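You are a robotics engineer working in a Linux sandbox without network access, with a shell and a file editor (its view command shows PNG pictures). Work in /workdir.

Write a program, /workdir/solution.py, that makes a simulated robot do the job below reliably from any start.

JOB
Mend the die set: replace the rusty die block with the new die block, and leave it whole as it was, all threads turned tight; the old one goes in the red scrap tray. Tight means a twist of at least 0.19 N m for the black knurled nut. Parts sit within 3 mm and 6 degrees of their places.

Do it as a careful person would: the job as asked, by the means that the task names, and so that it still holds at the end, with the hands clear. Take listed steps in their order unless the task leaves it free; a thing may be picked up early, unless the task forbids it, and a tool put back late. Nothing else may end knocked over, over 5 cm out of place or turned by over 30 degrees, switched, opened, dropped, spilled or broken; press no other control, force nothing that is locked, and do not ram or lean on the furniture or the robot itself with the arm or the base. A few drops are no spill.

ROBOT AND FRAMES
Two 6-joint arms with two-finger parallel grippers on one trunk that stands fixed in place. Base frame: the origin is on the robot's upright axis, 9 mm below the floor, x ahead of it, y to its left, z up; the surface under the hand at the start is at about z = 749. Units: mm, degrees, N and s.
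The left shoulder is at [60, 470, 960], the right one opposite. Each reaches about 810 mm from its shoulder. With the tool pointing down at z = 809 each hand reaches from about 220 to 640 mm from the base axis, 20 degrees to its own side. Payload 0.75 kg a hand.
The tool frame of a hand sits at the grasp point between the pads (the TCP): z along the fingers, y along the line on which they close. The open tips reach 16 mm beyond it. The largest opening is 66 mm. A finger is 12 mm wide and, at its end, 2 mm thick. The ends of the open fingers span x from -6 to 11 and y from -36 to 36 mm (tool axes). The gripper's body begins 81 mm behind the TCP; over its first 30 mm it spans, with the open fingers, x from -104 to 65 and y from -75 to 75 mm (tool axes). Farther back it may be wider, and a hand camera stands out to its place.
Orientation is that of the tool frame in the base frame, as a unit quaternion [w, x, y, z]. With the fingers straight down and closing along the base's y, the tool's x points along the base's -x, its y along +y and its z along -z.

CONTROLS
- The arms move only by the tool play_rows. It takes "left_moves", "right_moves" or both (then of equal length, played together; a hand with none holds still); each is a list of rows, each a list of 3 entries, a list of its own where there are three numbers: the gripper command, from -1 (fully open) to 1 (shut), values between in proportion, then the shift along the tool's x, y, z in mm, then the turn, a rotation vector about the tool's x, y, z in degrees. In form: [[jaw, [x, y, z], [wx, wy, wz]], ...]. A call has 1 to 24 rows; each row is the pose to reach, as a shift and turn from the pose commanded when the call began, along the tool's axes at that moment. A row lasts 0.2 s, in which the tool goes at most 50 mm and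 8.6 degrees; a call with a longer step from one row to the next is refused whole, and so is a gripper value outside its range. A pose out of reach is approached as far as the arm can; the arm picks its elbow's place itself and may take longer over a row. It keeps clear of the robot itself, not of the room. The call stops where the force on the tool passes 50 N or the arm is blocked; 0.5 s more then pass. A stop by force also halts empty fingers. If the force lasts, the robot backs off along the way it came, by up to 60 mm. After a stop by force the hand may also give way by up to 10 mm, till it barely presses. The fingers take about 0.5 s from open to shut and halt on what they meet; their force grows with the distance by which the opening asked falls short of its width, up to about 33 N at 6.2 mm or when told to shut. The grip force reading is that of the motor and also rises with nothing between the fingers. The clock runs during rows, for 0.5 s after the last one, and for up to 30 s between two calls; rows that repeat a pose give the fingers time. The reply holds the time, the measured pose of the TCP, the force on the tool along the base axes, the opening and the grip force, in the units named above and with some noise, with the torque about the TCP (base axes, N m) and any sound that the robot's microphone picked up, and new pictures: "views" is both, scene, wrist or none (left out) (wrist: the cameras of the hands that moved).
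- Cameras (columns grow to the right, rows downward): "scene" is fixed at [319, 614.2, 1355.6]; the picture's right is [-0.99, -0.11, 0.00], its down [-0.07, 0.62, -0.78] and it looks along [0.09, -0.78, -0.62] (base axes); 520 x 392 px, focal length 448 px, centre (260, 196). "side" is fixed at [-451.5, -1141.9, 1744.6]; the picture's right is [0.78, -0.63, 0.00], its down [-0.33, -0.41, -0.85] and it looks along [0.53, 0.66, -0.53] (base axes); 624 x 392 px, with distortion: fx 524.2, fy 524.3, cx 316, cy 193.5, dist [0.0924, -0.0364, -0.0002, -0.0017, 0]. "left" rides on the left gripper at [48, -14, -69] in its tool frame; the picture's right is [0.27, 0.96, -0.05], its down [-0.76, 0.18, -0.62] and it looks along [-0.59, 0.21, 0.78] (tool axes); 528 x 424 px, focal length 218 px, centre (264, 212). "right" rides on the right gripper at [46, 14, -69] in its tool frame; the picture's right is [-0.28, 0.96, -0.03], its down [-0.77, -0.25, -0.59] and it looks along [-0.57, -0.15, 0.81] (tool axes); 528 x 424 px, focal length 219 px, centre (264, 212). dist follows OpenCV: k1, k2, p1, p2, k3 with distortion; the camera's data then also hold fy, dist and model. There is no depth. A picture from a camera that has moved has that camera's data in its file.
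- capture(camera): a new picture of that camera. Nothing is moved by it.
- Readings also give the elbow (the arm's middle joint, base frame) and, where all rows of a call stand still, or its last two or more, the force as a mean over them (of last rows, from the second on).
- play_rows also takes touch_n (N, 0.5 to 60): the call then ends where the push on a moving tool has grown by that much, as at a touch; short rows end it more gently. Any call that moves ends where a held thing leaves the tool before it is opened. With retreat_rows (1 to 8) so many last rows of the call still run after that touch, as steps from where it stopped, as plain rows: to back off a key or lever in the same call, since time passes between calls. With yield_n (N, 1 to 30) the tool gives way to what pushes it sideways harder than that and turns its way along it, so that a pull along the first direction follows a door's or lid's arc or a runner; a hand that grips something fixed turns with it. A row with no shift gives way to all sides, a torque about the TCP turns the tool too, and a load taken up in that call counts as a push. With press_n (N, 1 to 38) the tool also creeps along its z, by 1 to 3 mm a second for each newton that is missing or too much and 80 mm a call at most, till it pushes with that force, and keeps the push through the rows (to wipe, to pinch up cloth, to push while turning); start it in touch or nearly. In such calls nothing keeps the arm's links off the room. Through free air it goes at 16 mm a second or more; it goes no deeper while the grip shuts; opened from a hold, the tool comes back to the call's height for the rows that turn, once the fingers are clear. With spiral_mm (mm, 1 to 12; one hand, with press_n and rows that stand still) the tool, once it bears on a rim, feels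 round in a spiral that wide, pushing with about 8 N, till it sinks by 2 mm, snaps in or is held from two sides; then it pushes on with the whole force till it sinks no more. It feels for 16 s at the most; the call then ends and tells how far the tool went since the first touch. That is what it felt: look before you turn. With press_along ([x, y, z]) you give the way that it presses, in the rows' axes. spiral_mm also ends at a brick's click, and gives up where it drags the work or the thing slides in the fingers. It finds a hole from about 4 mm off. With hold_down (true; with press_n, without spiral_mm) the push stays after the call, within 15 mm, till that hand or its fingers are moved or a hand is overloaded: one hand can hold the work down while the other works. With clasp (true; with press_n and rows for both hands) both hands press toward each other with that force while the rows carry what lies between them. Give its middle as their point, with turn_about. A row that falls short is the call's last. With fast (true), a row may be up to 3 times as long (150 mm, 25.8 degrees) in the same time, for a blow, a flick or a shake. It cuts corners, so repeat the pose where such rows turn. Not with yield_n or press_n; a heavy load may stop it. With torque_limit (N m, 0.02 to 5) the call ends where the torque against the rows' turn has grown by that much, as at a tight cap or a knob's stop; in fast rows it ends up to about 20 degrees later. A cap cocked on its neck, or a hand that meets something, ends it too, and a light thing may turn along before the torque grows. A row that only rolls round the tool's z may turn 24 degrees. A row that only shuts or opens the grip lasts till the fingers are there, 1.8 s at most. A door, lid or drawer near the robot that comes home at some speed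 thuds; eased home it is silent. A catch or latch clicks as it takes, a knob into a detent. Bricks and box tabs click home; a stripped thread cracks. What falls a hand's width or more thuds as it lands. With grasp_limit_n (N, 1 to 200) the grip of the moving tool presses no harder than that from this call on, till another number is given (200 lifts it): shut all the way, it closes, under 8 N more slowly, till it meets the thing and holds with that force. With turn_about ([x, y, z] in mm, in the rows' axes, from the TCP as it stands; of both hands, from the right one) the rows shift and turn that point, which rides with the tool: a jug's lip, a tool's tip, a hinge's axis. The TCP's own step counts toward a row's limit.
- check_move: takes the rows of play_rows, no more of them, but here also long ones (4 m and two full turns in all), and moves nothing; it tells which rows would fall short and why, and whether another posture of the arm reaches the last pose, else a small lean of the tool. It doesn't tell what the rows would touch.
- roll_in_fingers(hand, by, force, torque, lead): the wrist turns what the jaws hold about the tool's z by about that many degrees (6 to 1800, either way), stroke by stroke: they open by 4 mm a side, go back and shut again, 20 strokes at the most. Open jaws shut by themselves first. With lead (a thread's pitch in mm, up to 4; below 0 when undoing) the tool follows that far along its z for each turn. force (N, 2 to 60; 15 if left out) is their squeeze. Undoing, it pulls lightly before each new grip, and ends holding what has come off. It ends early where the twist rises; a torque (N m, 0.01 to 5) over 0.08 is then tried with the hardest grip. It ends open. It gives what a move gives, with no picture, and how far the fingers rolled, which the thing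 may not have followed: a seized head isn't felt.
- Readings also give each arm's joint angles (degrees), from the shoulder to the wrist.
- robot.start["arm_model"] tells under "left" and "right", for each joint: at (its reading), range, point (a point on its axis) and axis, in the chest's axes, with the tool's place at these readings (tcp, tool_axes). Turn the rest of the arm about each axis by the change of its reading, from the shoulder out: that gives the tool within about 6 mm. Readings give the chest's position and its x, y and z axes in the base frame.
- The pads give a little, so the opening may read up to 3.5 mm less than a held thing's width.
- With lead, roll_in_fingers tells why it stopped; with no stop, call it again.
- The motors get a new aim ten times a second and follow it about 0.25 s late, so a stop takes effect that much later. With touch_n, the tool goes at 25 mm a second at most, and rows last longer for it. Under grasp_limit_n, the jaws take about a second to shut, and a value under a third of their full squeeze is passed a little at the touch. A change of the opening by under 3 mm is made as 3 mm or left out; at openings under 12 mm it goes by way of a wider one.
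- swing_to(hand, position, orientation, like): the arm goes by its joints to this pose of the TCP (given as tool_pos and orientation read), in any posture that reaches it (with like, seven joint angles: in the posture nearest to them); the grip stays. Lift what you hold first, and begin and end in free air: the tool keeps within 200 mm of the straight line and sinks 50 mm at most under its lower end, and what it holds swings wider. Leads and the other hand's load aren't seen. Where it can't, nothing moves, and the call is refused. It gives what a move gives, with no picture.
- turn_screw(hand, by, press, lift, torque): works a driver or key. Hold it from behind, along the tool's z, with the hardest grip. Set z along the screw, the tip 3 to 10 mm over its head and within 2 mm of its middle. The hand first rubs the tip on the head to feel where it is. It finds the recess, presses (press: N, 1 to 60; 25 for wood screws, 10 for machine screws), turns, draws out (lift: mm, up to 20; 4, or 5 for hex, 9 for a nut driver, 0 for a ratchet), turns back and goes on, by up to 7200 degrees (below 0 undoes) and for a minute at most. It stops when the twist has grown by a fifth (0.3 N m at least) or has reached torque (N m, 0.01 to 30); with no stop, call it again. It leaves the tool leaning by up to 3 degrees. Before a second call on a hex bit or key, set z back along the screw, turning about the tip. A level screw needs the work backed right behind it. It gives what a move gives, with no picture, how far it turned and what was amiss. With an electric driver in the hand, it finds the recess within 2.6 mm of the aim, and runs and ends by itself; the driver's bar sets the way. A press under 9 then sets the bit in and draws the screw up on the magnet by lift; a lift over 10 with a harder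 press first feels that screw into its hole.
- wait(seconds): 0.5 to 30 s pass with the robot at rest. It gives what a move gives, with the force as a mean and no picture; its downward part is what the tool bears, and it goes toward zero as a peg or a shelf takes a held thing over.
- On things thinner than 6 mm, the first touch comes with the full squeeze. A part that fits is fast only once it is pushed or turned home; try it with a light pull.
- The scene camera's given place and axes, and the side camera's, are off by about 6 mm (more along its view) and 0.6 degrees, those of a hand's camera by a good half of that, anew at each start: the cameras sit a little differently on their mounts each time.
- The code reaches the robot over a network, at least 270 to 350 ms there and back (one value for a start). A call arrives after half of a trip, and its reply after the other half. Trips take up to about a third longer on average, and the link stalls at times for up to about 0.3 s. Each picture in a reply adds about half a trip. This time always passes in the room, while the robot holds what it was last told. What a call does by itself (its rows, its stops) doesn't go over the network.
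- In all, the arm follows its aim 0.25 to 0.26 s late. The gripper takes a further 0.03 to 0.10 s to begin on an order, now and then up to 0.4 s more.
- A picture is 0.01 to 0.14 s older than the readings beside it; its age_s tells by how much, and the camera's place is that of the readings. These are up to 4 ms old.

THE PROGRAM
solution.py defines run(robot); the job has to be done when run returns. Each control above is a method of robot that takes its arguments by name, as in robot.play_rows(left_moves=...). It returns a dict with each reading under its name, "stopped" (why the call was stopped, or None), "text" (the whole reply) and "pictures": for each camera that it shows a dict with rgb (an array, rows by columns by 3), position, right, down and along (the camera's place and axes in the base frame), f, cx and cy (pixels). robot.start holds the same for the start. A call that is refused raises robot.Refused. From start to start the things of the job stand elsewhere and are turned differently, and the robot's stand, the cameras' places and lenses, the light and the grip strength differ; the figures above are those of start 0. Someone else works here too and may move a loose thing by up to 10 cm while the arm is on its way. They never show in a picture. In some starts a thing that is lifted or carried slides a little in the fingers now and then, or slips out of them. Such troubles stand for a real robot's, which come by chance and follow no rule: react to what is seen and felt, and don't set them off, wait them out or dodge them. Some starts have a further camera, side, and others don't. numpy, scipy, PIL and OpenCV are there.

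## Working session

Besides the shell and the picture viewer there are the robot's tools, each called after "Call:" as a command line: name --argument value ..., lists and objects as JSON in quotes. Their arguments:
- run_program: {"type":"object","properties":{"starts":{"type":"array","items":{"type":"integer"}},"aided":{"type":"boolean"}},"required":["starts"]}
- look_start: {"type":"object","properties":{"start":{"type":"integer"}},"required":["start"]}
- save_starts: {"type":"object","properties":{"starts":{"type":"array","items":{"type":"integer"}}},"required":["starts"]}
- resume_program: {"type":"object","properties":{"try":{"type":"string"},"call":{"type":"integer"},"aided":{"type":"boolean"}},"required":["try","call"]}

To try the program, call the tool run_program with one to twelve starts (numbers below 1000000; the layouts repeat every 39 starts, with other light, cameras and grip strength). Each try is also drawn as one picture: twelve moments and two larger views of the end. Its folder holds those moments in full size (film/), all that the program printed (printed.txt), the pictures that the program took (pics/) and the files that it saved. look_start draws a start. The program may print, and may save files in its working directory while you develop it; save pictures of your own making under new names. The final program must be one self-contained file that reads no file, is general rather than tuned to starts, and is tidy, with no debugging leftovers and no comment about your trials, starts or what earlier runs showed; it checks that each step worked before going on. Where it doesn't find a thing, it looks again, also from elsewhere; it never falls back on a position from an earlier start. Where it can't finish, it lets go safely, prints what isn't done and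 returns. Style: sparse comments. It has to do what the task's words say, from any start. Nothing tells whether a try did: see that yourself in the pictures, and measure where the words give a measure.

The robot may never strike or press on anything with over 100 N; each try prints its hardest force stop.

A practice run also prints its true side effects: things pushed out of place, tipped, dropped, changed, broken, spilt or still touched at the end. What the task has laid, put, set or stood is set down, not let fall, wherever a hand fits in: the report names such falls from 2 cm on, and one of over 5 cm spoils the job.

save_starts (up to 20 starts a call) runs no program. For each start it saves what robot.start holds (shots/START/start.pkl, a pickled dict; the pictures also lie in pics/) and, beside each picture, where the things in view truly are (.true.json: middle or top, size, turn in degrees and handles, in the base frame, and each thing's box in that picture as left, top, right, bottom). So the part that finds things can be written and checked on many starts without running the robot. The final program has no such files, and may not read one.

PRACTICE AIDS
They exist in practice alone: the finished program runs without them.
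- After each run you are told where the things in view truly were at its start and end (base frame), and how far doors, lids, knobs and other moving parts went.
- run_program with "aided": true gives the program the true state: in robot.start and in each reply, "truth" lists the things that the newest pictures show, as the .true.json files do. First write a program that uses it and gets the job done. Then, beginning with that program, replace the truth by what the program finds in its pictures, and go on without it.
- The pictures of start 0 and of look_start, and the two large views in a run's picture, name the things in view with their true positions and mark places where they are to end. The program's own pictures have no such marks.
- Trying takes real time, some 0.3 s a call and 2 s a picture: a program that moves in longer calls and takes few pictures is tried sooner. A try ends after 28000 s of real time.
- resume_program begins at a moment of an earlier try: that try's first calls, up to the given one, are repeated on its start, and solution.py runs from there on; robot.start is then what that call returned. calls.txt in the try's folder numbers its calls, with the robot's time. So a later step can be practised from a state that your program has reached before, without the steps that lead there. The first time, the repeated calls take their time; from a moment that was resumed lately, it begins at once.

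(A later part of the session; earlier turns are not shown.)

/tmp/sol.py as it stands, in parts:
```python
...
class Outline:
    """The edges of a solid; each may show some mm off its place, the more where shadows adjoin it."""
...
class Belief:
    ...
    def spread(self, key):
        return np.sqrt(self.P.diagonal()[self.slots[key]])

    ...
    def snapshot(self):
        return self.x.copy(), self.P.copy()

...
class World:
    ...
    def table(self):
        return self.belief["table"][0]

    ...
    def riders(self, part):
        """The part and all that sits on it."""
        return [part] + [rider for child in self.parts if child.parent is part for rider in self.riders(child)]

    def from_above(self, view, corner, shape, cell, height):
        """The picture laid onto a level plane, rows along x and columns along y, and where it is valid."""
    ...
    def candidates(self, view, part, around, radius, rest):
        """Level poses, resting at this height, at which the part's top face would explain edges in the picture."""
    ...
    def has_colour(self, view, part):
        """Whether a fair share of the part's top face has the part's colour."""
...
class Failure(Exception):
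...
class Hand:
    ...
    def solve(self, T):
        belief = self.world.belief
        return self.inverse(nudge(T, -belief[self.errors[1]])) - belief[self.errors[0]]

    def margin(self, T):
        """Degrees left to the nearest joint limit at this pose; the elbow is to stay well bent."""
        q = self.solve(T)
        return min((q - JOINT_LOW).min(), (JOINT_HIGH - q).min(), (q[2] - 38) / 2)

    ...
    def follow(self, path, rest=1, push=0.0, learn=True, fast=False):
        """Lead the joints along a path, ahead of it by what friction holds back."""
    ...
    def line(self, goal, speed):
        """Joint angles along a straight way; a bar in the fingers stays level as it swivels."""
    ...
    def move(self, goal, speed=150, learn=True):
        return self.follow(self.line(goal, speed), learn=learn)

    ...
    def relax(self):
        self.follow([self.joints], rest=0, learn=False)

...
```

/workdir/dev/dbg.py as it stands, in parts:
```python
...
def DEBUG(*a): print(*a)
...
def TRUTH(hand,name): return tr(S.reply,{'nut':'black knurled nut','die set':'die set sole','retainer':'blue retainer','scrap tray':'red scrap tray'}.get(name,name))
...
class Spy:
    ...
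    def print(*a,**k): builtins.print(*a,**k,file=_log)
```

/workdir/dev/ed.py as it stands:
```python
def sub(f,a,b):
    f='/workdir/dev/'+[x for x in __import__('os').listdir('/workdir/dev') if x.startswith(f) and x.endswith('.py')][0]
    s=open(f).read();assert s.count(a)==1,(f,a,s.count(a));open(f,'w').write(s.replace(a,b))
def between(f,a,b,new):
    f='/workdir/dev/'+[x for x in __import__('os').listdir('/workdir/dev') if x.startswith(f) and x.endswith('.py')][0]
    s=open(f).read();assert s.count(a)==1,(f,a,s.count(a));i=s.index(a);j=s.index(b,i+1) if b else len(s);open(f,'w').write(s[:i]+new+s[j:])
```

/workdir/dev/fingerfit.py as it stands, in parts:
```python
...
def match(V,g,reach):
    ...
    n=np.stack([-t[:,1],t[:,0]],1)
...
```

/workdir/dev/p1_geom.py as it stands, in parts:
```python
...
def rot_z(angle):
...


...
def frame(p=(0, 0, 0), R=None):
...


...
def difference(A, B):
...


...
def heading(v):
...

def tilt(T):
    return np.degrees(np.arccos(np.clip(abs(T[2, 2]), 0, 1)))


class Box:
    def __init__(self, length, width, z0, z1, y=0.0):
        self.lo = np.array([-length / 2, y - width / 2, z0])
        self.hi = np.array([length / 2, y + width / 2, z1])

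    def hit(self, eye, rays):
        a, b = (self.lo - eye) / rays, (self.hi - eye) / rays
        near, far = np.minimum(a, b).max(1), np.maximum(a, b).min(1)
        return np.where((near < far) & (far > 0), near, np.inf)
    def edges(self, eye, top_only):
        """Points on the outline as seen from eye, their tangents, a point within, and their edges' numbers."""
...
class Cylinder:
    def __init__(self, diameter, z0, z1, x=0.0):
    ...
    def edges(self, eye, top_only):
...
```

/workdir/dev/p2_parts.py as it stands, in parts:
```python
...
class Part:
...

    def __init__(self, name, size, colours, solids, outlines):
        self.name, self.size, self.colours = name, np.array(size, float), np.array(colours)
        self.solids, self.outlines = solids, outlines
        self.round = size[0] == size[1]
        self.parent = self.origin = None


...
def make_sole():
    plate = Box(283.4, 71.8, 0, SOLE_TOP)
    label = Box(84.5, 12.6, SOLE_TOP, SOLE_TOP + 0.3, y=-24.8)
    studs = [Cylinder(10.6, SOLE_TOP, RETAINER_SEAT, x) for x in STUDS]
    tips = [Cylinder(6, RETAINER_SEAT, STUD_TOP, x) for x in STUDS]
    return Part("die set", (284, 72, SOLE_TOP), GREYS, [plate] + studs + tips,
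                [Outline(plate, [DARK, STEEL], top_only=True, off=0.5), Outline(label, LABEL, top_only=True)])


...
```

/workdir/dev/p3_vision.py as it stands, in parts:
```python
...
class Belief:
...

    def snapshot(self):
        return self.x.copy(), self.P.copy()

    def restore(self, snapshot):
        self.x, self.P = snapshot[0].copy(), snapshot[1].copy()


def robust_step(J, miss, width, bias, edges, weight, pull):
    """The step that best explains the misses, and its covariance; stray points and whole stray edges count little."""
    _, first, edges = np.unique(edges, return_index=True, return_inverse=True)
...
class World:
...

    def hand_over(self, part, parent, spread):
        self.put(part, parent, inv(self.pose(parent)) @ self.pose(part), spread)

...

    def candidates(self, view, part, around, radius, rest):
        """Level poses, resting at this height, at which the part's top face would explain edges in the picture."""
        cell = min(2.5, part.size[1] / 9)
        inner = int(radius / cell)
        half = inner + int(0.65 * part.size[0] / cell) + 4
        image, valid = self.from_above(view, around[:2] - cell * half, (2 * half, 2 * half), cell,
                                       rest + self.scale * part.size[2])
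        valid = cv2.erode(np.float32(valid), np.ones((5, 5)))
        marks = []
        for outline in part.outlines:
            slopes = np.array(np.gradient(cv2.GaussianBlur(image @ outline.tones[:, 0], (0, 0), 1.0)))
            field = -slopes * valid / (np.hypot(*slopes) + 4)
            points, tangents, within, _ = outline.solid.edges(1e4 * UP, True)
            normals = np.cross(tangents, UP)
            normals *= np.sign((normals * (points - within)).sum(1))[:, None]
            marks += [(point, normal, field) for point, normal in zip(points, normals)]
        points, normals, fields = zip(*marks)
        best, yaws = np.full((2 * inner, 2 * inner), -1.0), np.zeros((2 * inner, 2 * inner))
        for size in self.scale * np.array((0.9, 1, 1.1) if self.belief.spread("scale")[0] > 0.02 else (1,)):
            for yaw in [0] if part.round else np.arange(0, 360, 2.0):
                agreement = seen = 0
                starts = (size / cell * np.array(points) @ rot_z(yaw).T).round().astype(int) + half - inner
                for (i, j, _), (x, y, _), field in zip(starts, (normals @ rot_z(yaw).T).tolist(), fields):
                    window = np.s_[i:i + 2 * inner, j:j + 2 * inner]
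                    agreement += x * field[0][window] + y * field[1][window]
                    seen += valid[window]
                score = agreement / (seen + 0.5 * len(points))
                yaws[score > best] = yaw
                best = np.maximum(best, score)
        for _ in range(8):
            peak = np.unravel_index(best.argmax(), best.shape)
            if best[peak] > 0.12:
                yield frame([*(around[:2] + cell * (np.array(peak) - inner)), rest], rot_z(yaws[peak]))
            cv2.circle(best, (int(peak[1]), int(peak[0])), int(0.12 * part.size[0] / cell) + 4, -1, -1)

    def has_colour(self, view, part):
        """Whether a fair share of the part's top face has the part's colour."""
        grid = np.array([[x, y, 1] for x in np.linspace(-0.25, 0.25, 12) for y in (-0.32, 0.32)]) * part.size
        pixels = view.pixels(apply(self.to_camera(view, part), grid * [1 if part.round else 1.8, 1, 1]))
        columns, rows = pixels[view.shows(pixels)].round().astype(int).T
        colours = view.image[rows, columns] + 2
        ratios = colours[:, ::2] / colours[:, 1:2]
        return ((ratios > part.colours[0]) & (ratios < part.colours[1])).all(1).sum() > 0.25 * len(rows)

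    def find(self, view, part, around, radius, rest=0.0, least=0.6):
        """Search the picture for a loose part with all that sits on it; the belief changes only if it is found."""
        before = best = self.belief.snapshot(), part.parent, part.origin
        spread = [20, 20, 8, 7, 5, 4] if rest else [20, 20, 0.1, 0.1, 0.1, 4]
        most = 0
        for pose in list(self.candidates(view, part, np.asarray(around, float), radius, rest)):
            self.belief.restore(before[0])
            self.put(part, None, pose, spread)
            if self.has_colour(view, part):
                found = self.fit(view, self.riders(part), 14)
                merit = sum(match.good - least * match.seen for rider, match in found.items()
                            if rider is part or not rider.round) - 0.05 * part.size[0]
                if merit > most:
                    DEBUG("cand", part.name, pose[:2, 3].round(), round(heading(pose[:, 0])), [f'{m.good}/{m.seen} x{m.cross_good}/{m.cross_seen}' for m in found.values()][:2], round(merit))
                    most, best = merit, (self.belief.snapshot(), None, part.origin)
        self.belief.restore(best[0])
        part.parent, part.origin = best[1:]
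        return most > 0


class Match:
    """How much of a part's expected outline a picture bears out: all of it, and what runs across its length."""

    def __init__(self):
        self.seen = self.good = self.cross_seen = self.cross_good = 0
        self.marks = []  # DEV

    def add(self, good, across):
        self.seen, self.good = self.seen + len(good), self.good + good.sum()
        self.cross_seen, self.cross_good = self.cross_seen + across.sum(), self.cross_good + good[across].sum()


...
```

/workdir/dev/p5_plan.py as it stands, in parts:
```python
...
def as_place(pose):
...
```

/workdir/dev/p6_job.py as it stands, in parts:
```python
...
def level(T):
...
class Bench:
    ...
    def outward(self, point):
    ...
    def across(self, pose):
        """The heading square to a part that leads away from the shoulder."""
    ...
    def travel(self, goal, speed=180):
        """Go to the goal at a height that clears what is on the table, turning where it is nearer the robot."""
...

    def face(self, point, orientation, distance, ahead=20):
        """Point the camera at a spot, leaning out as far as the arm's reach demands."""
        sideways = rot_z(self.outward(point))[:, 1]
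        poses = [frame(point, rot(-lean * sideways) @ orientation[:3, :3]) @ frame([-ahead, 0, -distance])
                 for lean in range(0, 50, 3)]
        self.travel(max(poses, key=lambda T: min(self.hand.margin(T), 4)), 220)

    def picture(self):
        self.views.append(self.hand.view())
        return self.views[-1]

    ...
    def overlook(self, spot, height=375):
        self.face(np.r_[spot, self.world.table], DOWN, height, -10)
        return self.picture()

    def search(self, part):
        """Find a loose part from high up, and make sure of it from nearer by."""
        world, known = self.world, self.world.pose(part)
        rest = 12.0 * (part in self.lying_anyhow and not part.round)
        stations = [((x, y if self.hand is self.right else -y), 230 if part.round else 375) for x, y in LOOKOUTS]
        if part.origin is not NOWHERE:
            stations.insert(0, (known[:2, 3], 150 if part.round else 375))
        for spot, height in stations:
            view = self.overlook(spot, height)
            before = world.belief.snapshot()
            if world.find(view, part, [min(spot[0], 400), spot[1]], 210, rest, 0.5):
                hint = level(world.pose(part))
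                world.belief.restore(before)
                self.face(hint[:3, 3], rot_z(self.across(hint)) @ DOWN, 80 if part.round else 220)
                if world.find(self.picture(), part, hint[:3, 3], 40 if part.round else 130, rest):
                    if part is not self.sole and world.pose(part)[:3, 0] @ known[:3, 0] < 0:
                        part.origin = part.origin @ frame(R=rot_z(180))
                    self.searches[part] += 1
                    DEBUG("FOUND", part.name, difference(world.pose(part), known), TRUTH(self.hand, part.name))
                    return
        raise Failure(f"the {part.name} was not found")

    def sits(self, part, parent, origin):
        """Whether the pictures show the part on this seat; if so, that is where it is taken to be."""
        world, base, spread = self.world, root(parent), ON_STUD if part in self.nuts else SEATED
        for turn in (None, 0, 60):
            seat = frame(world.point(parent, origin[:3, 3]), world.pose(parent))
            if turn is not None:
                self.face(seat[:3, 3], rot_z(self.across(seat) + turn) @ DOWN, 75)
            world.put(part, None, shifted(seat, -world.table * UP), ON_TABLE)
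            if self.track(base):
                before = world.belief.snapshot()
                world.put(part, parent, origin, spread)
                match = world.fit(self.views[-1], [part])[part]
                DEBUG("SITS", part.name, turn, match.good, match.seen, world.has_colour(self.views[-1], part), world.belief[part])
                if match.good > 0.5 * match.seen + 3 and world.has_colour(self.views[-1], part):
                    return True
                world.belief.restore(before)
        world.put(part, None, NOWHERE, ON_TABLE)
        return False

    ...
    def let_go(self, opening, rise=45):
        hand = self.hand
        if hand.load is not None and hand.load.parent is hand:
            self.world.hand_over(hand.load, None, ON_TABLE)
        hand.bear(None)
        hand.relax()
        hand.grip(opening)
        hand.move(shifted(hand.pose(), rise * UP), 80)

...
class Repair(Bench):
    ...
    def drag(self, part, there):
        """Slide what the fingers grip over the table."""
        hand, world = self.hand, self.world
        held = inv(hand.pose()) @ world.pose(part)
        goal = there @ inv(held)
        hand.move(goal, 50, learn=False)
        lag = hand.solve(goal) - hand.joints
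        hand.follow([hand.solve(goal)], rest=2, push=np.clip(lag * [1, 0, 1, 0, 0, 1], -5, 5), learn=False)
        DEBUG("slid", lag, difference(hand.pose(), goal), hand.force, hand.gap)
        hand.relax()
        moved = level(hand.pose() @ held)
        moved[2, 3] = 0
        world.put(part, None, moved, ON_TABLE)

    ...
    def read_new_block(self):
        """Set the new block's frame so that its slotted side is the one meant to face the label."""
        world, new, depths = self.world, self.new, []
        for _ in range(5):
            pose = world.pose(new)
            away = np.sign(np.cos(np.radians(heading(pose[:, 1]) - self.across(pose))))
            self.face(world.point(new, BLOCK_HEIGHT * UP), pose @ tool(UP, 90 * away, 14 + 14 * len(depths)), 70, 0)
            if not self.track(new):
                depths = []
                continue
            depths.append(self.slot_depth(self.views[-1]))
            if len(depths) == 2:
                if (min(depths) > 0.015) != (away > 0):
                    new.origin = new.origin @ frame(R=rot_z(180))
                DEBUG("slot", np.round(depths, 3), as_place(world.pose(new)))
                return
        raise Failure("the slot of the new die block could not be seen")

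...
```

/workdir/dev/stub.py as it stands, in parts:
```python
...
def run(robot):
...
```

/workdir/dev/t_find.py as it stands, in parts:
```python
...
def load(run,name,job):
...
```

```bash
cd /workdir/dev && cat > /tmp/e.py <<'E'
from ed import *
sub('p6','if (min(depths) > 0.015) != (away > 0):','if (np.mean(depths) > 0.075) != (away > 0):')
between('p6','    def face(','    def picture(','''    def face(self, point, orientation, distance, dip=10):
        """Show a spot to the camera at this angle to the fingers, leaning out as far as the arm's reach demands."""
        sideways = rot_z(self.outward(point))[:, 1]
        x, _, z = self.hand.mount[:3, 3]
        back = frame([np.tan(np.radians(dip)) * (distance - z) - x, 0, -distance])
        poses = [frame(point, rot(-lean * sideways) @ orientation[:3, :3]) @ back for lean in range(0, 50, 3)]
        self.travel(max(poses, key=lambda T: min(self.hand.margin(T), 4)), 220)

''')
sub('p6','DOWN, height, -10)','DOWN, height)')
sub('p6','14 + 14 * len(depths)), 70, 0)','14 + 14 * len(depths)), 70, 17)')
between('p6','    def search(','    def sits(','''    def search(self, part):
        """Find a loose part from high up, and make sure of it from nearer by."""
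        world, known, placed = self.world, self.world.pose(part), part.origin is not NOWHERE
        rest = 12.0 * (part in self.lying_anyhow and not part.round)
        stations = [((x, y if self.hand is self.right else -y), 230 if part.round else 375) for x, y in LOOKOUTS]
        if placed:
            stations.insert(0, (known[:2, 3], 150 if part.round else 375))
        for spot, height in stations:
            view = self.overlook(spot, height)
            before = world.snapshot()
            if world.find(view, part, world.candidates(view, part, [min(spot[0], 400), spot[1]], 210, rest), 0.5):
                hint = level(world.pose(part))
                world.restore(before)
                self.face(hint[:3, 3], rot_z(self.across(hint)) @ DOWN, 80 if part.round else 220)
                view = self.picture()
                poses = world.candidates(view, part, hint[:2, 3], 40 if part.round else 130, rest)
                if world.find(view, part, [frame([*hint[:2, 3], rest], hint), *poses], 0.6):
                    if placed and world.pose(part)[:3, 0] @ known[:3, 0] < 0:
                        part.origin = part.origin @ frame(R=rot_z(180))
                    self.searches[part] += 1
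                    DEBUG("FOUND", part.name, difference(world.pose(part), known), TRUTH(self.hand, part.name))
                    return
        raise Failure(f"the {part.name} was not found")

''')
between('p6','        hand.move(goal, 50, learn=False)\n        lag','        hand.relax()\n        moved','''        easing = -SHOULDER * (part is self.sole)
        if any(hand.follow(hand.line(goal, speed), push=easing, learn=False) for speed in (40, 25, 15)):
            lag = np.clip((hand.solve(goal) - hand.joints) * [1, 0, 1, 0, 0, 1], -5, 5)
            hand.follow([hand.solve(goal)], rest=2, push=easing + lag, learn=False)
            DEBUG("slid", lag, difference(hand.pose(), goal), hand.force, hand.gap)
''')
between('p3','    def candidates(','    def has_colour(','''    def candidates(self, view, part, around, radius, rest):
        """Level poses, resting at this height, at which the part and the top bar on it would explain edges."""
        cell = min(2.5, part.size[1] / 9)
        inner = int(radius / cell)
        half = inner + int(0.65 * part.size[0] / cell) + 4
        around, marks = np.asarray(around, float), []
        bars = sorted((rider.origin[2, 3], rider) for rider in self.riders(part)[1:] if not rider.round)
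        for foot, piece in [(0, part)] + bars[-1:]:
            image, valid = self.from_above(view, around - cell * half, (2 * half, 2 * half), cell,
                                           rest + self.scale * (foot + piece.size[2]))
            valid = cv2.erode(np.float32(valid), np.ones((5, 5)))
            for outline in piece.outlines:
                slopes = np.array(np.gradient(cv2.GaussianBlur(image @ outline.tones[:, 0], (0, 0), 1.0)))
                field = -slopes * valid / (np.hypot(*slopes) + 4)
                points, tangents, within, _ = outline.solid.edges(1e4 * UP, True)
                normals = np.cross(tangents, UP)
                normals *= np.sign((normals * (points - within)).sum(1))[:, None]
                marks += [(point, normal, (*field, valid)) for point, normal in zip(points, normals)]
        points, normals, fields = zip(*marks)
        best, yaws = np.full((2 * inner, 2 * inner), -1.0), np.zeros((2 * inner, 2 * inner))
        for size in self.scale * np.array((0.9, 1, 1.1) if self.belief.spread("scale")[0] > 0.02 else (1,)):
            for yaw in [0] if part.round else np.arange(0, 360, 2.0):
                agreement = seen = 0
                starts = (size / cell * np.array(points) @ rot_z(yaw).T).round().astype(int) + half - inner
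                for (i, j, _), (x, y, _), field in zip(starts, (normals @ rot_z(yaw).T).tolist(), fields):
                    window = np.s_[i:i + 2 * inner, j:j + 2 * inner]
                    agreement += x * field[0][window] + y * field[1][window]
                    seen += field[2][window]
                score = agreement / (seen + 0.5 * len(points))
                yaws[score > best] = yaw
                best = np.maximum(best, score)
        for _ in range(8):
            peak = np.unravel_index(best.argmax(), best.shape)
            if best[peak] > 0.12:
                yield frame([*(around + cell * (np.array(peak) - inner)), rest], rot_z(yaws[peak]))
            cv2.circle(best, (int(peak[1]), int(peak[0])), int(0.12 * part.size[0] / cell) + 4, -1, -1)

''')
between('p3','    def find(','class Match','''    def is_twin(self, part):
        """Whether the part is taken to be where another of its kind is."""
        return any(norm(difference(self.pose(part), self.pose(other))[:2]) < 24
                   for other in self.parts if other.name == part.name and other is not part)

    def find(self, view, part, poses, share):
        """Fit a loose part, with all on it, from each of these poses; the belief changes only if one is borne out."""
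        before = best = self.snapshot()
        most = 0
        for pose in [pose @ frame(R=rot_z(turn)) for pose in poses for turn in part.turns]:
            self.restore(before)
            self.put(part, None, pose, [20, 20, 8, 7, 5, 4] if pose[2, 3] else [20, 20, 0.1, 0.1, 0.1, 4])
            if self.has_colour(view, part) and not self.is_twin(part):
                found = self.fit(view, self.riders(part), 14)
                matches = [match for rider, match in found.items() if rider is part or not rider.round]
                merit = sum(match.good - share * match.seen for match in matches) - 0.05 * part.size[0]
                if merit > most and sum(match.cross_good - 0.3 * match.cross_seen for match in matches) > 8:
                    DEBUG("cand", part.name, pose[:2, 3].round(), round(heading(pose[:, 0])), [f'{m.good}/{m.seen} x{m.cross_good}/{m.cross_seen}' for m in found.values()][:2], round(merit))
                    most, best = merit, self.snapshot()
        self.restore(best)
        return most > 0


''')
sub('p3','    def hand_over(','''    def snapshot(self):
        return self.belief.snapshot(), {part: (part.parent, part.origin) for part in self.parts}

    def restore(self, snapshot):
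        self.belief.restore(snapshot[0])
        for part, (parent, origin) in snapshot[1].items():
            part.parent, part.origin = parent, origin

    def hand_over(''')
sub('p2','''    def __init__(self, name, size, colours, solids, outlines):''','''    def __init__(self, name, size, colours, solids, outlines, turns=(0,)):''')
sub('p2','self.solids, self.outlines = solids, outlines','self.solids, self.outlines, self.turns = solids, outlines, turns')
sub('p2','Outline(label, LABEL, top_only=True)])','Outline(label, LABEL, top_only=True)],\n                turns=(0, 180))')
between('p1','def tilt(','class Box','')
E
PYTHONPATH=. python /tmp/e.py; cat t_survey.py; grep -h "^cand" ../runs/02[47]*/log.txt | grep -v "die set" | grep -o "cand [a-z ]*\|x[0-9]*/[0-9]*" | paste - - | awk '{split($NF,a,/[x\/]/); v=a[2]-0.3*a[3]; if(v<16) print $0, v}'
```

```text
import sys,time; sys.path.insert(0,'/workdir/dev')
import dbg
from dbg import *; import common; from mont import mont
if len(sys.argv)<2: dbg.DEBUG=lambda *a:0
ims=[]
for s in [int(a) for a in sys.argv[1:]] or (0,5,7,8,12,14,20,26,27,30):
    r=Fake();r.start,log=pickle.load(open(f'/workdir/runs/010_start{s}/log.pkl','rb'));T=common.truth(s);so=T['die set sole'][0];nb=T['new die block'][0]
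    w=World();R=Hand(r,'right',w);t=time.time()
    sole,ret,new=make_sole(),make_retainer(),make_block('new',GREYS,STEEL,True);nuts=[make_nut(),make_nut()]
    for p in(sole,new): w.put(p,None,frame([-5000,0,0]),[20,20,.1,.1,.1,4])
    w.put(ret,sole,frame([0,0,RETAINER_SEAT]),[.3,.3,.2,.2,.1,.2])
    for n,x in zip(nuts,STUDS): w.put(n,sole,frame([x,0,NUT_SEAT+.5]),[.2,.2,.6,.2,.2,.1])
    V=[R.view(l[1]) for l in log[:6]];snap=w.belief.snapshot();print(s,end=' ')
    for v in V[:2]:
        f=w.find(v,sole,[400,-60],240,least=.4);print(f and (w.pose(sole)[:2,3]-so['centre'][:2]).round(),end=' ');w.belief.restore(snap)
    print(w.find(V[3],sole,np.array(so['centre'])+20,80),end=' ')
    for rnd in range(2):
        for i in (3,4,5,0,1,2):
            f=w.fit(R.attend(V[i]),w.riders(sole));print(round(f[sole].share,2),end=' ')
        P=w.pose(sole);print('k %.3f/%.3f'%(w.scale,so['size'][0]/284),P[:3,3]-[*so['centre'][:2],so['foot_top_z'][0]],round(wrap(heading(P[:,0])-so['yaw']),1),round(time.time()-t,1))
        if not rnd: w.belief.P=snap[1].copy()
    print('   new',end='')
    for v in V[:3]: print(w.find(v,new,[430,-380],240,12) and (w.point(new,[0,0,7.5])-nb['centre']).round(),end='')
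    print()
    F=Floor(w,V,sole);im,va=w.from_above(V[0],F.CORNER,F.SHAPE,F.CELL,0);im2,_=w.from_above(V[1],F.CORNER,F.SHAPE,F.CELL,0);im[~va]=im2[~va]
    im=np.clip(im,0,255).astype(np.uint8)[...,::-1].copy();im[F.bare]=im[F.bare]//2+[0,120,0];ims.append(im[::-1,::-1].copy())
    pickle.dump((w,R,V,sole,new),open(f'/tmp/w{s}.pkl','wb'))
cv2.imwrite('/tmp/m.jpg',mont(ims,4))
cand scrap tray 	x27/84 1.8
cand new die block 	x27/69 6.3
cand new die block 	x41/92 13.4
cand new die block 	x38/120 2
```

```bash
cd /workdir && grep -A2 -B1 "x27/84\|x27/69\|x38/120" runs/02[47]*/log.txt | cut -c1-170; grep -h -B1 "^FOUND scrap" runs/02[47]*/log.txt | grep -o "'.*'" | tr '\n' ' '; cat > dev/exp.py <<'E'
from t_find import *
import dbg,glob
dbg.DEBUG=lambda *a:0
for run,names in[('027_start64',['747_left','749_left','762_left']),('027_start58',['707_left','709_left'])]+[(os.path.basename(d),[os.path.basename(f)[:-4] for f in sorted(glob.glob(d+'/pics/*_right.png'))[1:3]]) for d in sorted(glob.glob('/workdir/runs/027*'))]:
    for name in names:
        job,_=pickle.load(open(f'/workdir/runs/{run}/ck_{"screw_nuts_on" if "left" in name else "survey"}.pkl','rb'));w=job.world;part=job.sole;part.turns=(0,180)
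        v=load(run,name,job);known=as_place(w.pose(part)) if 'left' in name else job.table.home;t=time.time()
        f=w.find(v,part,w.candidates(v,part,known[:2] if name!='762_left' else [150,420],150,0),.6)
        print(run[9:],name,f,(as_place(w.pose(part))-known).round(),round(time.time()-t,1),end=' | ')
    print()
E
cd dev; python exp.py
```

```text
runs/024_start77/log.txt-   f608 die:94/103(x13/13) new:52/52(x11/11) punch:5/7 retainer:66/72(x0/0) nut:64/67 nut:61/67 
runs/024_start77/log.txt:cand scrap tray [605. 250.] -174 ['151/228 x27/84'] 22
runs/024_start77/log.txt-cand scrap tray [645. 256.] -176 ['206/208 x63/64'] 67
runs/024_start77/log.txt-FOUND scrap tray [   644.64    254.99 -10000.       -0.01     -0.02      4.96] [(649, 252, 762, -85, 0)]
--
runs/027_start58/log.txt-   f009 die:165/165(x21/21) retainer:80/82(x10/10) nut:33/62 nut:45/67 
runs/027_start58/log.txt:cand new die block [ 229. -385.] 170 ['91/133 x27/69'] 13
runs/027_start58/log.txt-cand new die block [ 280. -388.] -14 ['131/182 x41/92'] 28
runs/027_start58/log.txt-cand new die block [ 334. -404.] 174 ['208/238 x90/120'] 53
--
runs/027_start61/log.txt-   f009 die:172/172(x22/22) retainer:81/81(x10/10) nut:21/57 nut:38/67 
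runs/027_start61/log.txt:cand new die block [ 468. -356.] 116 ['131/238 x38/120'] 0
runs/027_start61/log.txt-cand new die block [ 483. -404.] -64 ['224/238 x106/120'] 69
runs/027_start61/log.txt-FOUND new die block [  483.15  -404.73 -9989.77    -0.37     4.68   -63.75] []
'154/158 x52/54' '219/228 x76/84' '174/177 x55/56' '162/164 x56/57' '158/162 x52/54' '126/132 x42/45' '206/208 x63/64' '185/189 x57/59' '202/205 x72/73' '206/208 x63/64' '163/165 x56/57' '121/124 x48/49' '140/142 x45/47' '176/177 x57/57' '172/178 x53/56' '149/155 x50/53' '162/164 x53/54' '148/153 x53/55' '186/188 x59/60' '171/174 x55/57' '169/170 x56/57' 64 747_left True [10.  9.  4.] 2.8 | 64 749_left True [4. 7. 3.] 3.4 | 64 762_left False [0. 0. 0.] 2.4 | 
58 707_left True [  1. -10.  -1.] 2.0 | 58 709_left True [-3. -7. -0.] 1.7 | 
147 003_right True [ 0. -2. -0.] 2.1 | 147 006_right True [ 0. -1. -0.] 2.1 | 
45 003_right True [-1. -4. -0.] 2.0 | 45 006_right True [-0. -2. -0.] 2.3 | 
49 003_right True [-1. -1.  0.] 1.0 | 49 006_right True [0. 1. 0.] 2.1 | 
54 003_right True [ 0. -2. -1.] 2.3 | 54 006_right True [ 1. -1. -1.] 2.3 | 
55 003_right True [ 3. -4.  0.] 2.0 | 55 006_right True [-0. -2.  0.] 2.3 | 
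56 003_right True [-1.  1. -0.] 2.2 | 56 006_right True [ 1.  0. -0.] 2.3 | 
57 003_right True [-1. -1. -0.] 2.4 | 57 006_right True [-0.  1. -0.] 2.3 | 
58 004_right True [-1.  2.  2.] 2.4 | 58 007_right True [-3.  2.  2.] 2.4 | 
60 003_right True [-1.  1.  0.] 2.5 | 60 007_right True [-0.  0. -0.] 2.5 | 
61 003_right True [ 1.  2. -0.] 2.5 | 61 006_right True [ 1.  0. -0.] 2.4 | 
63 003_right True [-1. -1. -0.] 2.3 | 63 006_right True [ 1. -0.  0.] 2.4 | 
64 003_right True [ 1. -4. -2.] 2.3 | 64 006_right True [-0. -1. -1.] 2.4 | 
```

Call:
run_program --starts '[78,80,85,90,91,98,104,106,107,109,111,112]'

```text
start 78: the program ran to its end; ended at 1020 s after 613 calls; force stops 0; side effects: none; picture: runs/028_start78/film.png
truly, at the start (base frame, mm): die set sole middle [481.0, -109.0, 777.0], turned -129.0 degrees; new die block middle [430.0, -345.0, 768.0], turned 148.0 degrees; punch pin middle [548.0, -26.0, 775.0], turned -129.0 degrees; punch pin middle [414.0, -192.0, 775.0], turned -129.0 degrees; blue retainer middle [481.0, -109.0, 795.0], turned -129.0 degrees; black knurled nut middle [515.0, -67.0, 808.0], turned 139.0 degrees; black knurled nut middle [448.0, -150.0, 808.0], turned -82.0 degrees; rusty die block middle [481.0, -109.0, 767.0], turned -129.0 degrees; red scrap tray top [439.0, 141.0, 753.0], turned -103.0 degrees; spares board middle [387.0, -402.0, 760.0], turned -98.0 degrees; red scrap tray middle [439.0, 141.0, 767.0], turned -103.0 degrees; die set leaflet middle [704.0, -147.0, 882.0], turned -100.0 degrees
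truly, at the end (base frame, mm): die set sole middle [481.0, -110.0, 777.0], turned -132.0 degrees; new die block middle [482.0, -110.0, 767.0], turned -132.0 degrees; blue retainer middle [481.0, -109.0, 795.0], turned -132.0 degrees; black knurled nut middle [517.0, -70.0, 807.0], turned -102.0 degrees; black knurled nut middle [446.0, -150.0, 807.0], turned 60.0 degrees; rusty die block middle [438.0, 140.0, 761.0], turned 166.0 degrees; red scrap tray top [439.0, 141.0, 753.0], turned -103.0 degrees; spares board middle [387.0, -402.0, 760.0], turned -98.0 degrees; red scrap tray middle [439.0, 141.0, 767.0], turned -103.0 degrees

start 80: the program ran to its end; ended at 1136 s after 695 calls; force stops 0; side effects: none; picture: runs/028_start80/film.png
truly, at the start (base frame, mm): die set sole middle [434.0, -95.0, 769.0], turned -91.0 degrees; new die block middle [502.0, -411.0, 760.0], turned -32.0 degrees; punch pin middle [432.0, -211.0, 767.0], turned -91.0 degrees; blue retainer middle [434.0, -95.0, 789.0], turned -91.0 degrees; black knurled nut middle [435.0, -36.0, 803.0], turned -48.0 degrees; black knurled nut middle [433.0, -153.0, 803.0], turned -111.0 degrees; rusty die block middle [434.0, -95.0, 758.0], turned -91.0 degrees; red scrap tray top [447.0, 205.0, 743.0], turned -76.0 degrees; red scrap tray middle [447.0, 205.0, 758.0], turned -76.0 degrees; spares board middle [422.0, -458.0, 750.0], turned -104.0 degrees
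truly, at the end (base frame, mm): die set sole middle [434.0, -95.0, 769.0], turned -91.0 degrees; new die block middle [435.0, -95.0, 758.0], turned -91.0 degrees; punch pin middle [437.0, 22.0, 767.0], turned -93.0 degrees; punch pin middle [434.0, -95.0, 767.0], turned -99.0 degrees; punch pin middle [432.0, -211.0, 767.0], turned -93.0 degrees; blue retainer middle [434.0, -96.0, 789.0], turned -91.0 degrees; black knurled nut middle [436.0, -37.0, 802.0], turned 91.0 degrees; black knurled nut middle [433.0, -153.0, 802.0], turned 79.0 degrees; rusty die block middle [445.0, 205.0, 751.0], turned -166.0 degrees; red scrap tray top [447.0, 205.0, 743.0], turned -76.0 degrees; spares board middle [422.0, -458.0, 750.0], turned -104.0 degrees; red scrap tray middle [447.0, 205.0, 758.0], turned -76.0 degrees

start 85: the program ran to its end; ended at 1016 s after 616 calls; force stops 0; side effects: none; picture: runs/028_start85/film.png
truly, at the start (base frame, mm): die set sole middle [452.0, -51.0, 773.0], turned -110.0 degrees; new die block middle [503.0, -389.0, 764.0], turned 133.0 degrees; punch pin middle [485.0, 43.0, 771.0], turned -110.0 degrees; punch pin middle [452.0, -51.0, 771.0], turned -110.0 degrees; blue retainer middle [452.0, -51.0, 790.0], turned -110.0 degrees; black knurled nut middle [469.0, -4.0, 801.0], turned -1.0 degrees; black knurled nut middle [435.0, -98.0, 801.0], turned -25.0 degrees; rusty die block middle [452.0, -51.0, 763.0], turned -110.0 degrees; red scrap tray top [545.0, 234.0, 750.0], turned -82.0 degrees; red scrap tray middle [545.0, 234.0, 763.0], turned -82.0 degrees; spares board middle [424.0, -454.0, 757.0], turned -106.0 degrees; die set leaflet middle [733.0, -100.0, 879.0], turned -92.0 degrees
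truly, at the end (base frame, mm): die set sole middle [452.0, -50.0, 773.0], turned -110.0 degrees; new die block middle [452.0, -49.0, 763.0], turned -111.0 degrees; punch pin middle [487.0, 44.0, 771.0], turned -149.0 degrees; punch pin middle [452.0, -50.0, 771.0], turned -129.0 degrees; punch pin middle [417.0, -143.0, 771.0], turned -162.0 degrees; blue retainer middle [453.0, -50.0, 790.0], turned -111.0 degrees; black knurled nut middle [470.0, -3.0, 801.0], turned -68.0 degrees; black knurled nut middle [435.0, -96.0, 801.0], turned -72.0 degrees; rusty die block middle [545.0, 234.0, 757.0], turned 8.0 degrees; red scrap tray top [545.0, 234.0, 751.0], turned -82.0 degrees; spares board middle [424.0, -454.0, 757.0], turned -106.0 degrees; red scrap tray middle [545.0, 234.0, 763.0], turned -82.0 degrees

start 90: the program ran to its end; ended at 998 s after 617 calls; force stops 0; side effects: none; picture: runs/028_start90/film.png
truly, at the start (base frame, mm): die set sole middle [491.0, -71.0, 775.0], turned -85.0 degrees; new die block middle [470.0, -276.0, 767.0], turned -175.0 degrees; punch pin middle [501.0, -181.0, 773.0], turned -85.0 degrees; blue retainer middle [491.0, -71.0, 793.0], turned -85.0 degrees; black knurled nut middle [486.0, -16.0, 806.0], turned -85.0 degrees; black knurled nut middle [496.0, -126.0, 806.0], turned -85.0 degrees; rusty die block middle [491.0, -71.0, 764.0], turned -85.0 degrees; red scrap tray top [382.0, 322.0, 750.0], turned -78.0 degrees; red scrap tray middle [382.0, 322.0, 764.0], turned -78.0 degrees; spares board middle [471.0, -358.0, 757.0], turned -85.0 degrees; die set leaflet middle [715.0, -5.0, 879.0], turned -88.0 degrees
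truly, at the end (base frame, mm): die set sole middle [485.0, -67.0, 775.0], turned -84.0 degrees; new die block middle [485.0, -68.0, 764.0], turned -84.0 degrees; punch pin middle [485.0, -67.0, 773.0], turned -76.0 degrees; punch pin middle [497.0, -177.0, 773.0], turned -77.0 degrees; blue retainer middle [486.0, -67.0, 793.0], turned -84.0 degrees; black knurled nut middle [479.0, -13.0, 806.0], turned -170.0 degrees; black knurled nut middle [491.0, -122.0, 806.0], turned -164.0 degrees; rusty die block middle [385.0, 323.0, 758.0], turned 12.0 degrees; red scrap tray top [382.0, 323.0, 750.0], turned -79.0 degrees; red scrap tray middle [382.0, 323.0, 764.0], turned -79.0 degrees; spares board middle [471.0, -358.0, 757.0], turned -85.0 degrees

start 91: the program ran to its end; ended at 1057 s after 636 calls; force stops 0; side effects: none; picture: runs/028_start91/film.png
truly, at the start (base frame, mm): die set sole middle [372.0, -103.0, 769.0], turned -81.0 degrees; new die block middle [505.0, -433.0, 760.0], turned -17.0 degrees; punch pin middle [355.0, -2.0, 767.0], turned -81.0 degrees; blue retainer middle [372.0, -103.0, 786.0], turned -81.0 degrees; black knurled nut middle [363.0, -52.0, 797.0], turned -81.0 degrees; black knurled nut middle [380.0, -154.0, 798.0], turned -37.0 degrees; rusty die block middle [372.0, -103.0, 759.0], turned -81.0 degrees; red scrap tray top [505.0, 260.0, 746.0], turned -107.0 degrees; spares board middle [454.0, -465.0, 752.0], turned -88.0 degrees; die set leaflet middle [704.0, -121.0, 875.0], turned -89.0 degrees; red scrap tray middle [505.0, 260.0, 759.0], turned -107.0 degrees
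truly, at the end (base frame, mm): die set sole middle [365.0, -106.0, 769.0], turned -78.0 degrees; new die block middle [365.0, -106.0, 759.0], turned -78.0 degrees; punch pin middle [343.0, -6.0, 767.0], turned -92.0 degrees; blue retainer middle [365.0, -106.0, 786.0], turned -78.0 degrees; black knurled nut middle [354.0, -56.0, 797.0], turned 171.0 degrees; black knurled nut middle [376.0, -156.0, 797.0], turned -22.0 degrees; rusty die block middle [502.0, 257.0, 753.0], turned -17.0 degrees; red scrap tray top [505.0, 260.0, 746.0], turned -107.0 degrees; spares board middle [454.0, -465.0, 752.0], turned -88.0 degrees; red scrap tray middle [505.0, 260.0, 759.0], turned -107.0 degrees

start 98: the program ran to its end; ended at 980 s after 586 calls; force stops 0; side effects: none; picture: runs/028_start98/film.png
truly, at the start (base frame, mm): die set sole middle [280.0, -21.0, 771.0], turned -94.0 degrees; new die block middle [503.0, -225.0, 751.0], turned -79.0 degrees; blue retainer middle [280.0, -21.0, 789.0], turned -94.0 degrees; black knurled nut middle [284.0, 31.0, 801.0], turned 147.0 degrees; black knurled nut middle [277.0, -73.0, 800.0], turned -94.0 degrees; rusty die block middle [280.0, -21.0, 761.0], turned -94.0 degrees; red scrap tray top [417.0, 275.0, 748.0], turned -82.0 degrees; red scrap tray middle [417.0, 275.0, 761.0], turned -82.0 degrees; die set leaflet middle [655.0, -43.0, 877.0], turned -91.0 degrees; spares board middle [411.0, -389.0, 754.0], turned -146.0 degrees
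truly, at the end (base frame, mm): die set sole middle [271.0, -37.0, 771.0], turned -94.0 degrees; new die block middle [271.0, -37.0, 761.0], turned -94.0 degrees; punch pin middle [264.0, -140.0, 769.0], turned -91.0 degrees; blue retainer middle [270.0, -37.0, 789.0], turned -94.0 degrees; black knurled nut middle [274.0, 14.0, 800.0], turned 151.0 degrees; black knurled nut middle [267.0, -89.0, 800.0], turned -164.0 degrees; rusty die block middle [418.0, 274.0, 755.0], turned -172.0 degrees; red scrap tray top [417.0, 275.0, 748.0], turned -82.0 degrees; spares board middle [411.0, -389.0, 754.0], turned -146.0 degrees; red scrap tray middle [417.0, 275.0, 761.0], turned -82.0 degrees

start 104: the program ran to its end; ended at 1083 s after 651 calls; force stops 0; side effects: none; picture: runs/028_start104/film.png
truly, at the start (base frame, mm): die set sole middle [433.0, -126.0, 771.0], turned -62.0 degrees; new die block middle [411.0, -327.0, 751.0], turned -169.0 degrees; blue retainer middle [433.0, -126.0, 788.0], turned -62.0 degrees; black knurled nut middle [409.0, -81.0, 800.0], turned 100.0 degrees; black knurled nut middle [457.0, -171.0, 801.0], turned 65.0 degrees; rusty die block middle [433.0, -126.0, 761.0], turned -62.0 degrees; red scrap tray top [509.0, 220.0, 748.0], turned -74.0 degrees; spares board middle [454.0, -447.0, 754.0], turned -80.0 degrees; die set leaflet middle [703.0, -109.0, 877.0], turned -81.0 degrees; red scrap tray middle [509.0, 220.0, 761.0], turned -74.0 degrees
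truly, at the end (base frame, mm): die set sole middle [433.0, -125.0, 771.0], turned -64.0 degrees; new die block middle [433.0, -125.0, 761.0], turned -64.0 degrees; punch pin middle [433.0, -125.0, 769.0], turned -108.0 degrees; blue retainer middle [433.0, -124.0, 788.0], turned -64.0 degrees; black knurled nut middle [410.0, -78.0, 800.0], turned -39.0 degrees; black knurled nut middle [456.0, -171.0, 800.0], turned -4.0 degrees; rusty die block middle [509.0, 220.0, 755.0], turned 16.0 degrees; red scrap tray top [509.0, 220.0, 748.0], turned -74.0 degrees; spares board middle [461.0, -441.0, 754.0], turned -80.0 degrees; red scrap tray middle [509.0, 220.0, 761.0], turned -74.0 degrees

start 106: the program ran to its end; ended at 1054 s after 629 calls; force stops 0; side effects: none; picture: runs/028_start106/film.png
truly, at the start (base frame, mm): die set sole middle [452.0, -39.0, 776.0], turned -65.0 degrees; new die block middle [404.0, -340.0, 767.0], turned -116.0 degrees; blue retainer middle [452.0, -39.0, 794.0], turned -65.0 degrees; black knurled nut middle [429.0, 9.0, 806.0], turned -65.0 degrees; black knurled nut middle [474.0, -88.0, 806.0], turned -3.0 degrees; rusty die block middle [452.0, -39.0, 765.0], turned -65.0 degrees; red scrap tray top [412.0, 243.0, 752.0], turned -82.0 degrees; red scrap tray middle [412.0, 243.0, 765.0], turned -82.0 degrees; spares board middle [505.0, -372.0, 759.0], turned -72.0 degrees; die set leaflet middle [742.0, -61.0, 881.0], turned -86.0 degrees
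truly, at the end (base frame, mm): die set sole middle [455.0, -44.0, 776.0], turned -65.0 degrees; new die block middle [455.0, -44.0, 765.0], turned 115.0 degrees; punch pin middle [455.0, -44.0, 774.0], turned -74.0 degrees; blue retainer middle [454.0, -44.0, 794.0], turned -65.0 degrees; black knurled nut middle [432.0, 5.0, 806.0], turned -149.0 degrees; black knurled nut middle [477.0, -93.0, 806.0], turned -32.0 degrees; rusty die block middle [413.0, 243.0, 760.0], turned -172.0 degrees; red scrap tray top [412.0, 243.0, 752.0], turned -82.0 degrees; spares board middle [505.0, -373.0, 759.0], turned -72.0 degrees; red scrap tray middle [412.0, 243.0, 766.0], turned -82.0 degrees
/workdir/dev/p6_job.py:545: RuntimeWarning: invalid value encountered in log
  side = np.log(cv2.blur(side, (13, 1))[:, view.shows(pixels[-1])] + 10)

start 107: the program ran to its end; ended at 1021 s after 604 calls; force stops 0; side effects: none; picture: runs/028_start107/film.png
truly, at the start (base frame, mm): die set sole middle [434.0, -109.0, 775.0], turned -118.0 degrees; new die block middle [404.0, -382.0, 767.0], turned 13.0 degrees; punch pin middle [386.0, -200.0, 773.0], turned -118.0 degrees; blue retainer middle [434.0, -109.0, 792.0], turned -118.0 degrees; black knurled nut middle [458.0, -63.0, 803.0], turned -118.0 degrees; black knurled nut middle [410.0, -154.0, 804.0], turned -68.0 degrees; rusty die block middle [434.0, -109.0, 765.0], turned -118.0 degrees; red scrap tray top [468.0, 224.0, 752.0], turned -98.0 degrees; spares board middle [484.0, -383.0, 758.0], turned -81.0 degrees; red scrap tray middle [468.0, 224.0, 765.0], turned -98.0 degrees
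truly, at the end (base frame, mm): die set sole middle [435.0, -109.0, 775.0], turned -117.0 degrees; new die block middle [435.0, -109.0, 765.0], turned -117.0 degrees; blue retainer middle [435.0, -108.0, 792.0], turned -117.0 degrees; black knurled nut middle [458.0, -63.0, 803.0], turned -87.0 degrees; black knurled nut middle [411.0, -154.0, 803.0], turned 31.0 degrees; rusty die block middle [470.0, 223.0, 759.0], turned -8.0 degrees; red scrap tray top [468.0, 224.0, 752.0], turned -98.0 degrees; spares board middle [484.0, -383.0, 758.0], turned -81.0 degrees; red scrap tray middle [468.0, 224.0, 765.0], turned -98.0 degrees

start 109: the program ran to its end; ended at 1198 s after 712 calls; force stops 0; side effects: none; picture: runs/028_start109/film.png
truly, at the start (base frame, mm): die set sole middle [474.0, -38.0, 767.0], turned -122.0 degrees; new die block middle [480.0, -307.0, 758.0], turned -168.0 degrees; punch pin middle [531.0, 51.0, 765.0], turned -122.0 degrees; punch pin middle [474.0, -38.0, 765.0], turned -122.0 degrees; punch pin middle [417.0, -128.0, 765.0], turned -122.0 degrees; blue retainer middle [474.0, -38.0, 785.0], turned -122.0 degrees; black knurled nut middle [503.0, 7.0, 798.0], turned 86.0 degrees; black knurled nut middle [446.0, -83.0, 797.0], turned -122.0 degrees; rusty die block middle [474.0, -38.0, 757.0], turned -122.0 degrees; red scrap tray top [404.0, 273.0, 744.0], turned -86.0 degrees; red scrap tray middle [404.0, 273.0, 757.0], turned -86.0 degrees; spares board middle [510.0, -331.0, 750.0], turned -105.0 degrees
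truly, at the end (base frame, mm): die set sole middle [475.0, -41.0, 767.0], turned -126.0 degrees; new die block middle [475.0, -41.0, 757.0], turned -126.0 degrees; punch pin middle [538.0, 44.0, 765.0], turned -140.0 degrees; punch pin middle [475.0, -42.0, 765.0], turned -140.0 degrees; punch pin middle [411.0, -128.0, 765.0], turned -172.0 degrees; blue retainer middle [475.0, -41.0, 785.0], turned -126.0 degrees; black knurled nut middle [506.0, 2.0, 797.0], turned -41.0 degrees; black knurled nut middle [443.0, -84.0, 797.0], turned 51.0 degrees; rusty die block middle [404.0, 271.0, 751.0], turned -176.0 degrees; red scrap tray top [404.0, 273.0, 744.0], turned -86.0 degrees; red scrap tray middle [404.0, 273.0, 757.0], turned -86.0 degrees; spares board middle [510.0, -331.0, 750.0], turned -105.0 degrees

start 111: the program ran to its end; ended at 1244 s after 763 calls; force stops 0; side effects: none; picture: runs/028_start111/film.png
truly, at the start (base frame, mm): die set sole middle [484.0, -61.0, 774.0], turned -56.0 degrees; new die block middle [427.0, -353.0, 766.0], turned 43.0 degrees; punch pin middle [422.0, 31.0, 772.0], turned -56.0 degrees; punch pin middle [484.0, -61.0, 772.0], turned -56.0 degrees; punch pin middle [546.0, -154.0, 772.0], turned -56.0 degrees; blue retainer middle [484.0, -61.0, 793.0], turned -56.0 degrees; black knurled nut middle [453.0, -15.0, 805.0], turned -56.0 degrees; black knurled nut middle [515.0, -108.0, 805.0], turned -56.0 degrees; rusty die block middle [484.0, -61.0, 764.0], turned -56.0 degrees; red scrap tray top [444.0, 240.0, 750.0], turned -74.0 degrees; red scrap tray middle [444.0, 240.0, 764.0], turned -74.0 degrees; spares board middle [494.0, -419.0, 756.0], turned -90.0 degrees; die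 set leaflet middle [720.0, -53.0, 878.0], turned -83.0 degrees
truly, at the end (base frame, mm): die set sole middle [476.0, -66.0, 774.0], turned -62.0 degrees; new die block middle [477.0, -66.0, 764.0], turned -61.0 degrees; punch pin middle [423.0, 32.0, 772.0], turned -54.0 degrees; punch pin middle [477.0, -66.0, 772.0], turned -72.0 degrees; punch pin middle [530.0, -164.0, 772.0], turned -77.0 degrees; blue retainer middle [476.0, -66.0, 793.0], turned -62.0 degrees; black knurled nut middle [450.0, -17.0, 805.0], turned 127.0 degrees; black knurled nut middle [503.0, -115.0, 805.0], turned 125.0 degrees; rusty die block middle [445.0, 238.0, 757.0], turned -164.0 degrees; red scrap tray top [444.0, 240.0, 750.0], turned -74.0 degrees; spares board middle [494.0, -419.0, 756.0], turned -90.0 degrees; red scrap tray middle [444.0, 240.0, 764.0], turned -74.0 degrees

start 112: the program ran to its end; ended at 1158 s after 697 calls; force stops 1, the hardest at 50 N; side effects: none; picture: runs/028_start112/film.png
truly, at the start (base frame, mm): die set sole middle [460.0, -109.0, 777.0], turned -80.0 degrees; new die block middle [446.0, -339.0, 759.0], turned 137.0 degrees; blue retainer middle [460.0, -109.0, 795.0], turned -80.0 degrees; black knurled nut middle [450.0, -55.0, 808.0], turned -80.0 degrees; black knurled nut middle [469.0, -162.0, 808.0], turned -76.0 degrees; rusty die block middle [460.0, -109.0, 766.0], turned -80.0 degrees; red scrap tray top [526.0, 196.0, 753.0], turned -90.0 degrees; red scrap tray middle [526.0, 196.0, 766.0], turned -90.0 degrees
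truly, at the end (base frame, mm): die set sole middle [458.0, -112.0, 777.0], turned -80.0 degrees; new die block middle [458.0, -113.0, 766.0], turned -80.0 degrees; punch pin middle [458.0, -113.0, 775.0], turned -108.0 degrees; punch pin middle [477.0, -219.0, 775.0], turned -93.0 degrees; blue retainer middle [458.0, -113.0, 795.0], turned 100.0 degrees; black knurled nut middle [449.0, -59.0, 807.0], turned 123.0 degrees; black knurled nut middle [468.0, -166.0, 807.0], turned 135.0 degrees; rusty die block middle [527.0, 193.0, 760.0], turned 0.0 degrees; red scrap tray top [526.0, 196.0, 753.0], turned -90.0 degrees; spares board middle [428.0, -503.0, 759.0], turned -113.0 degrees; red scrap tray middle [526.0, 196.0, 766.0], turned -90.0 degrees
```

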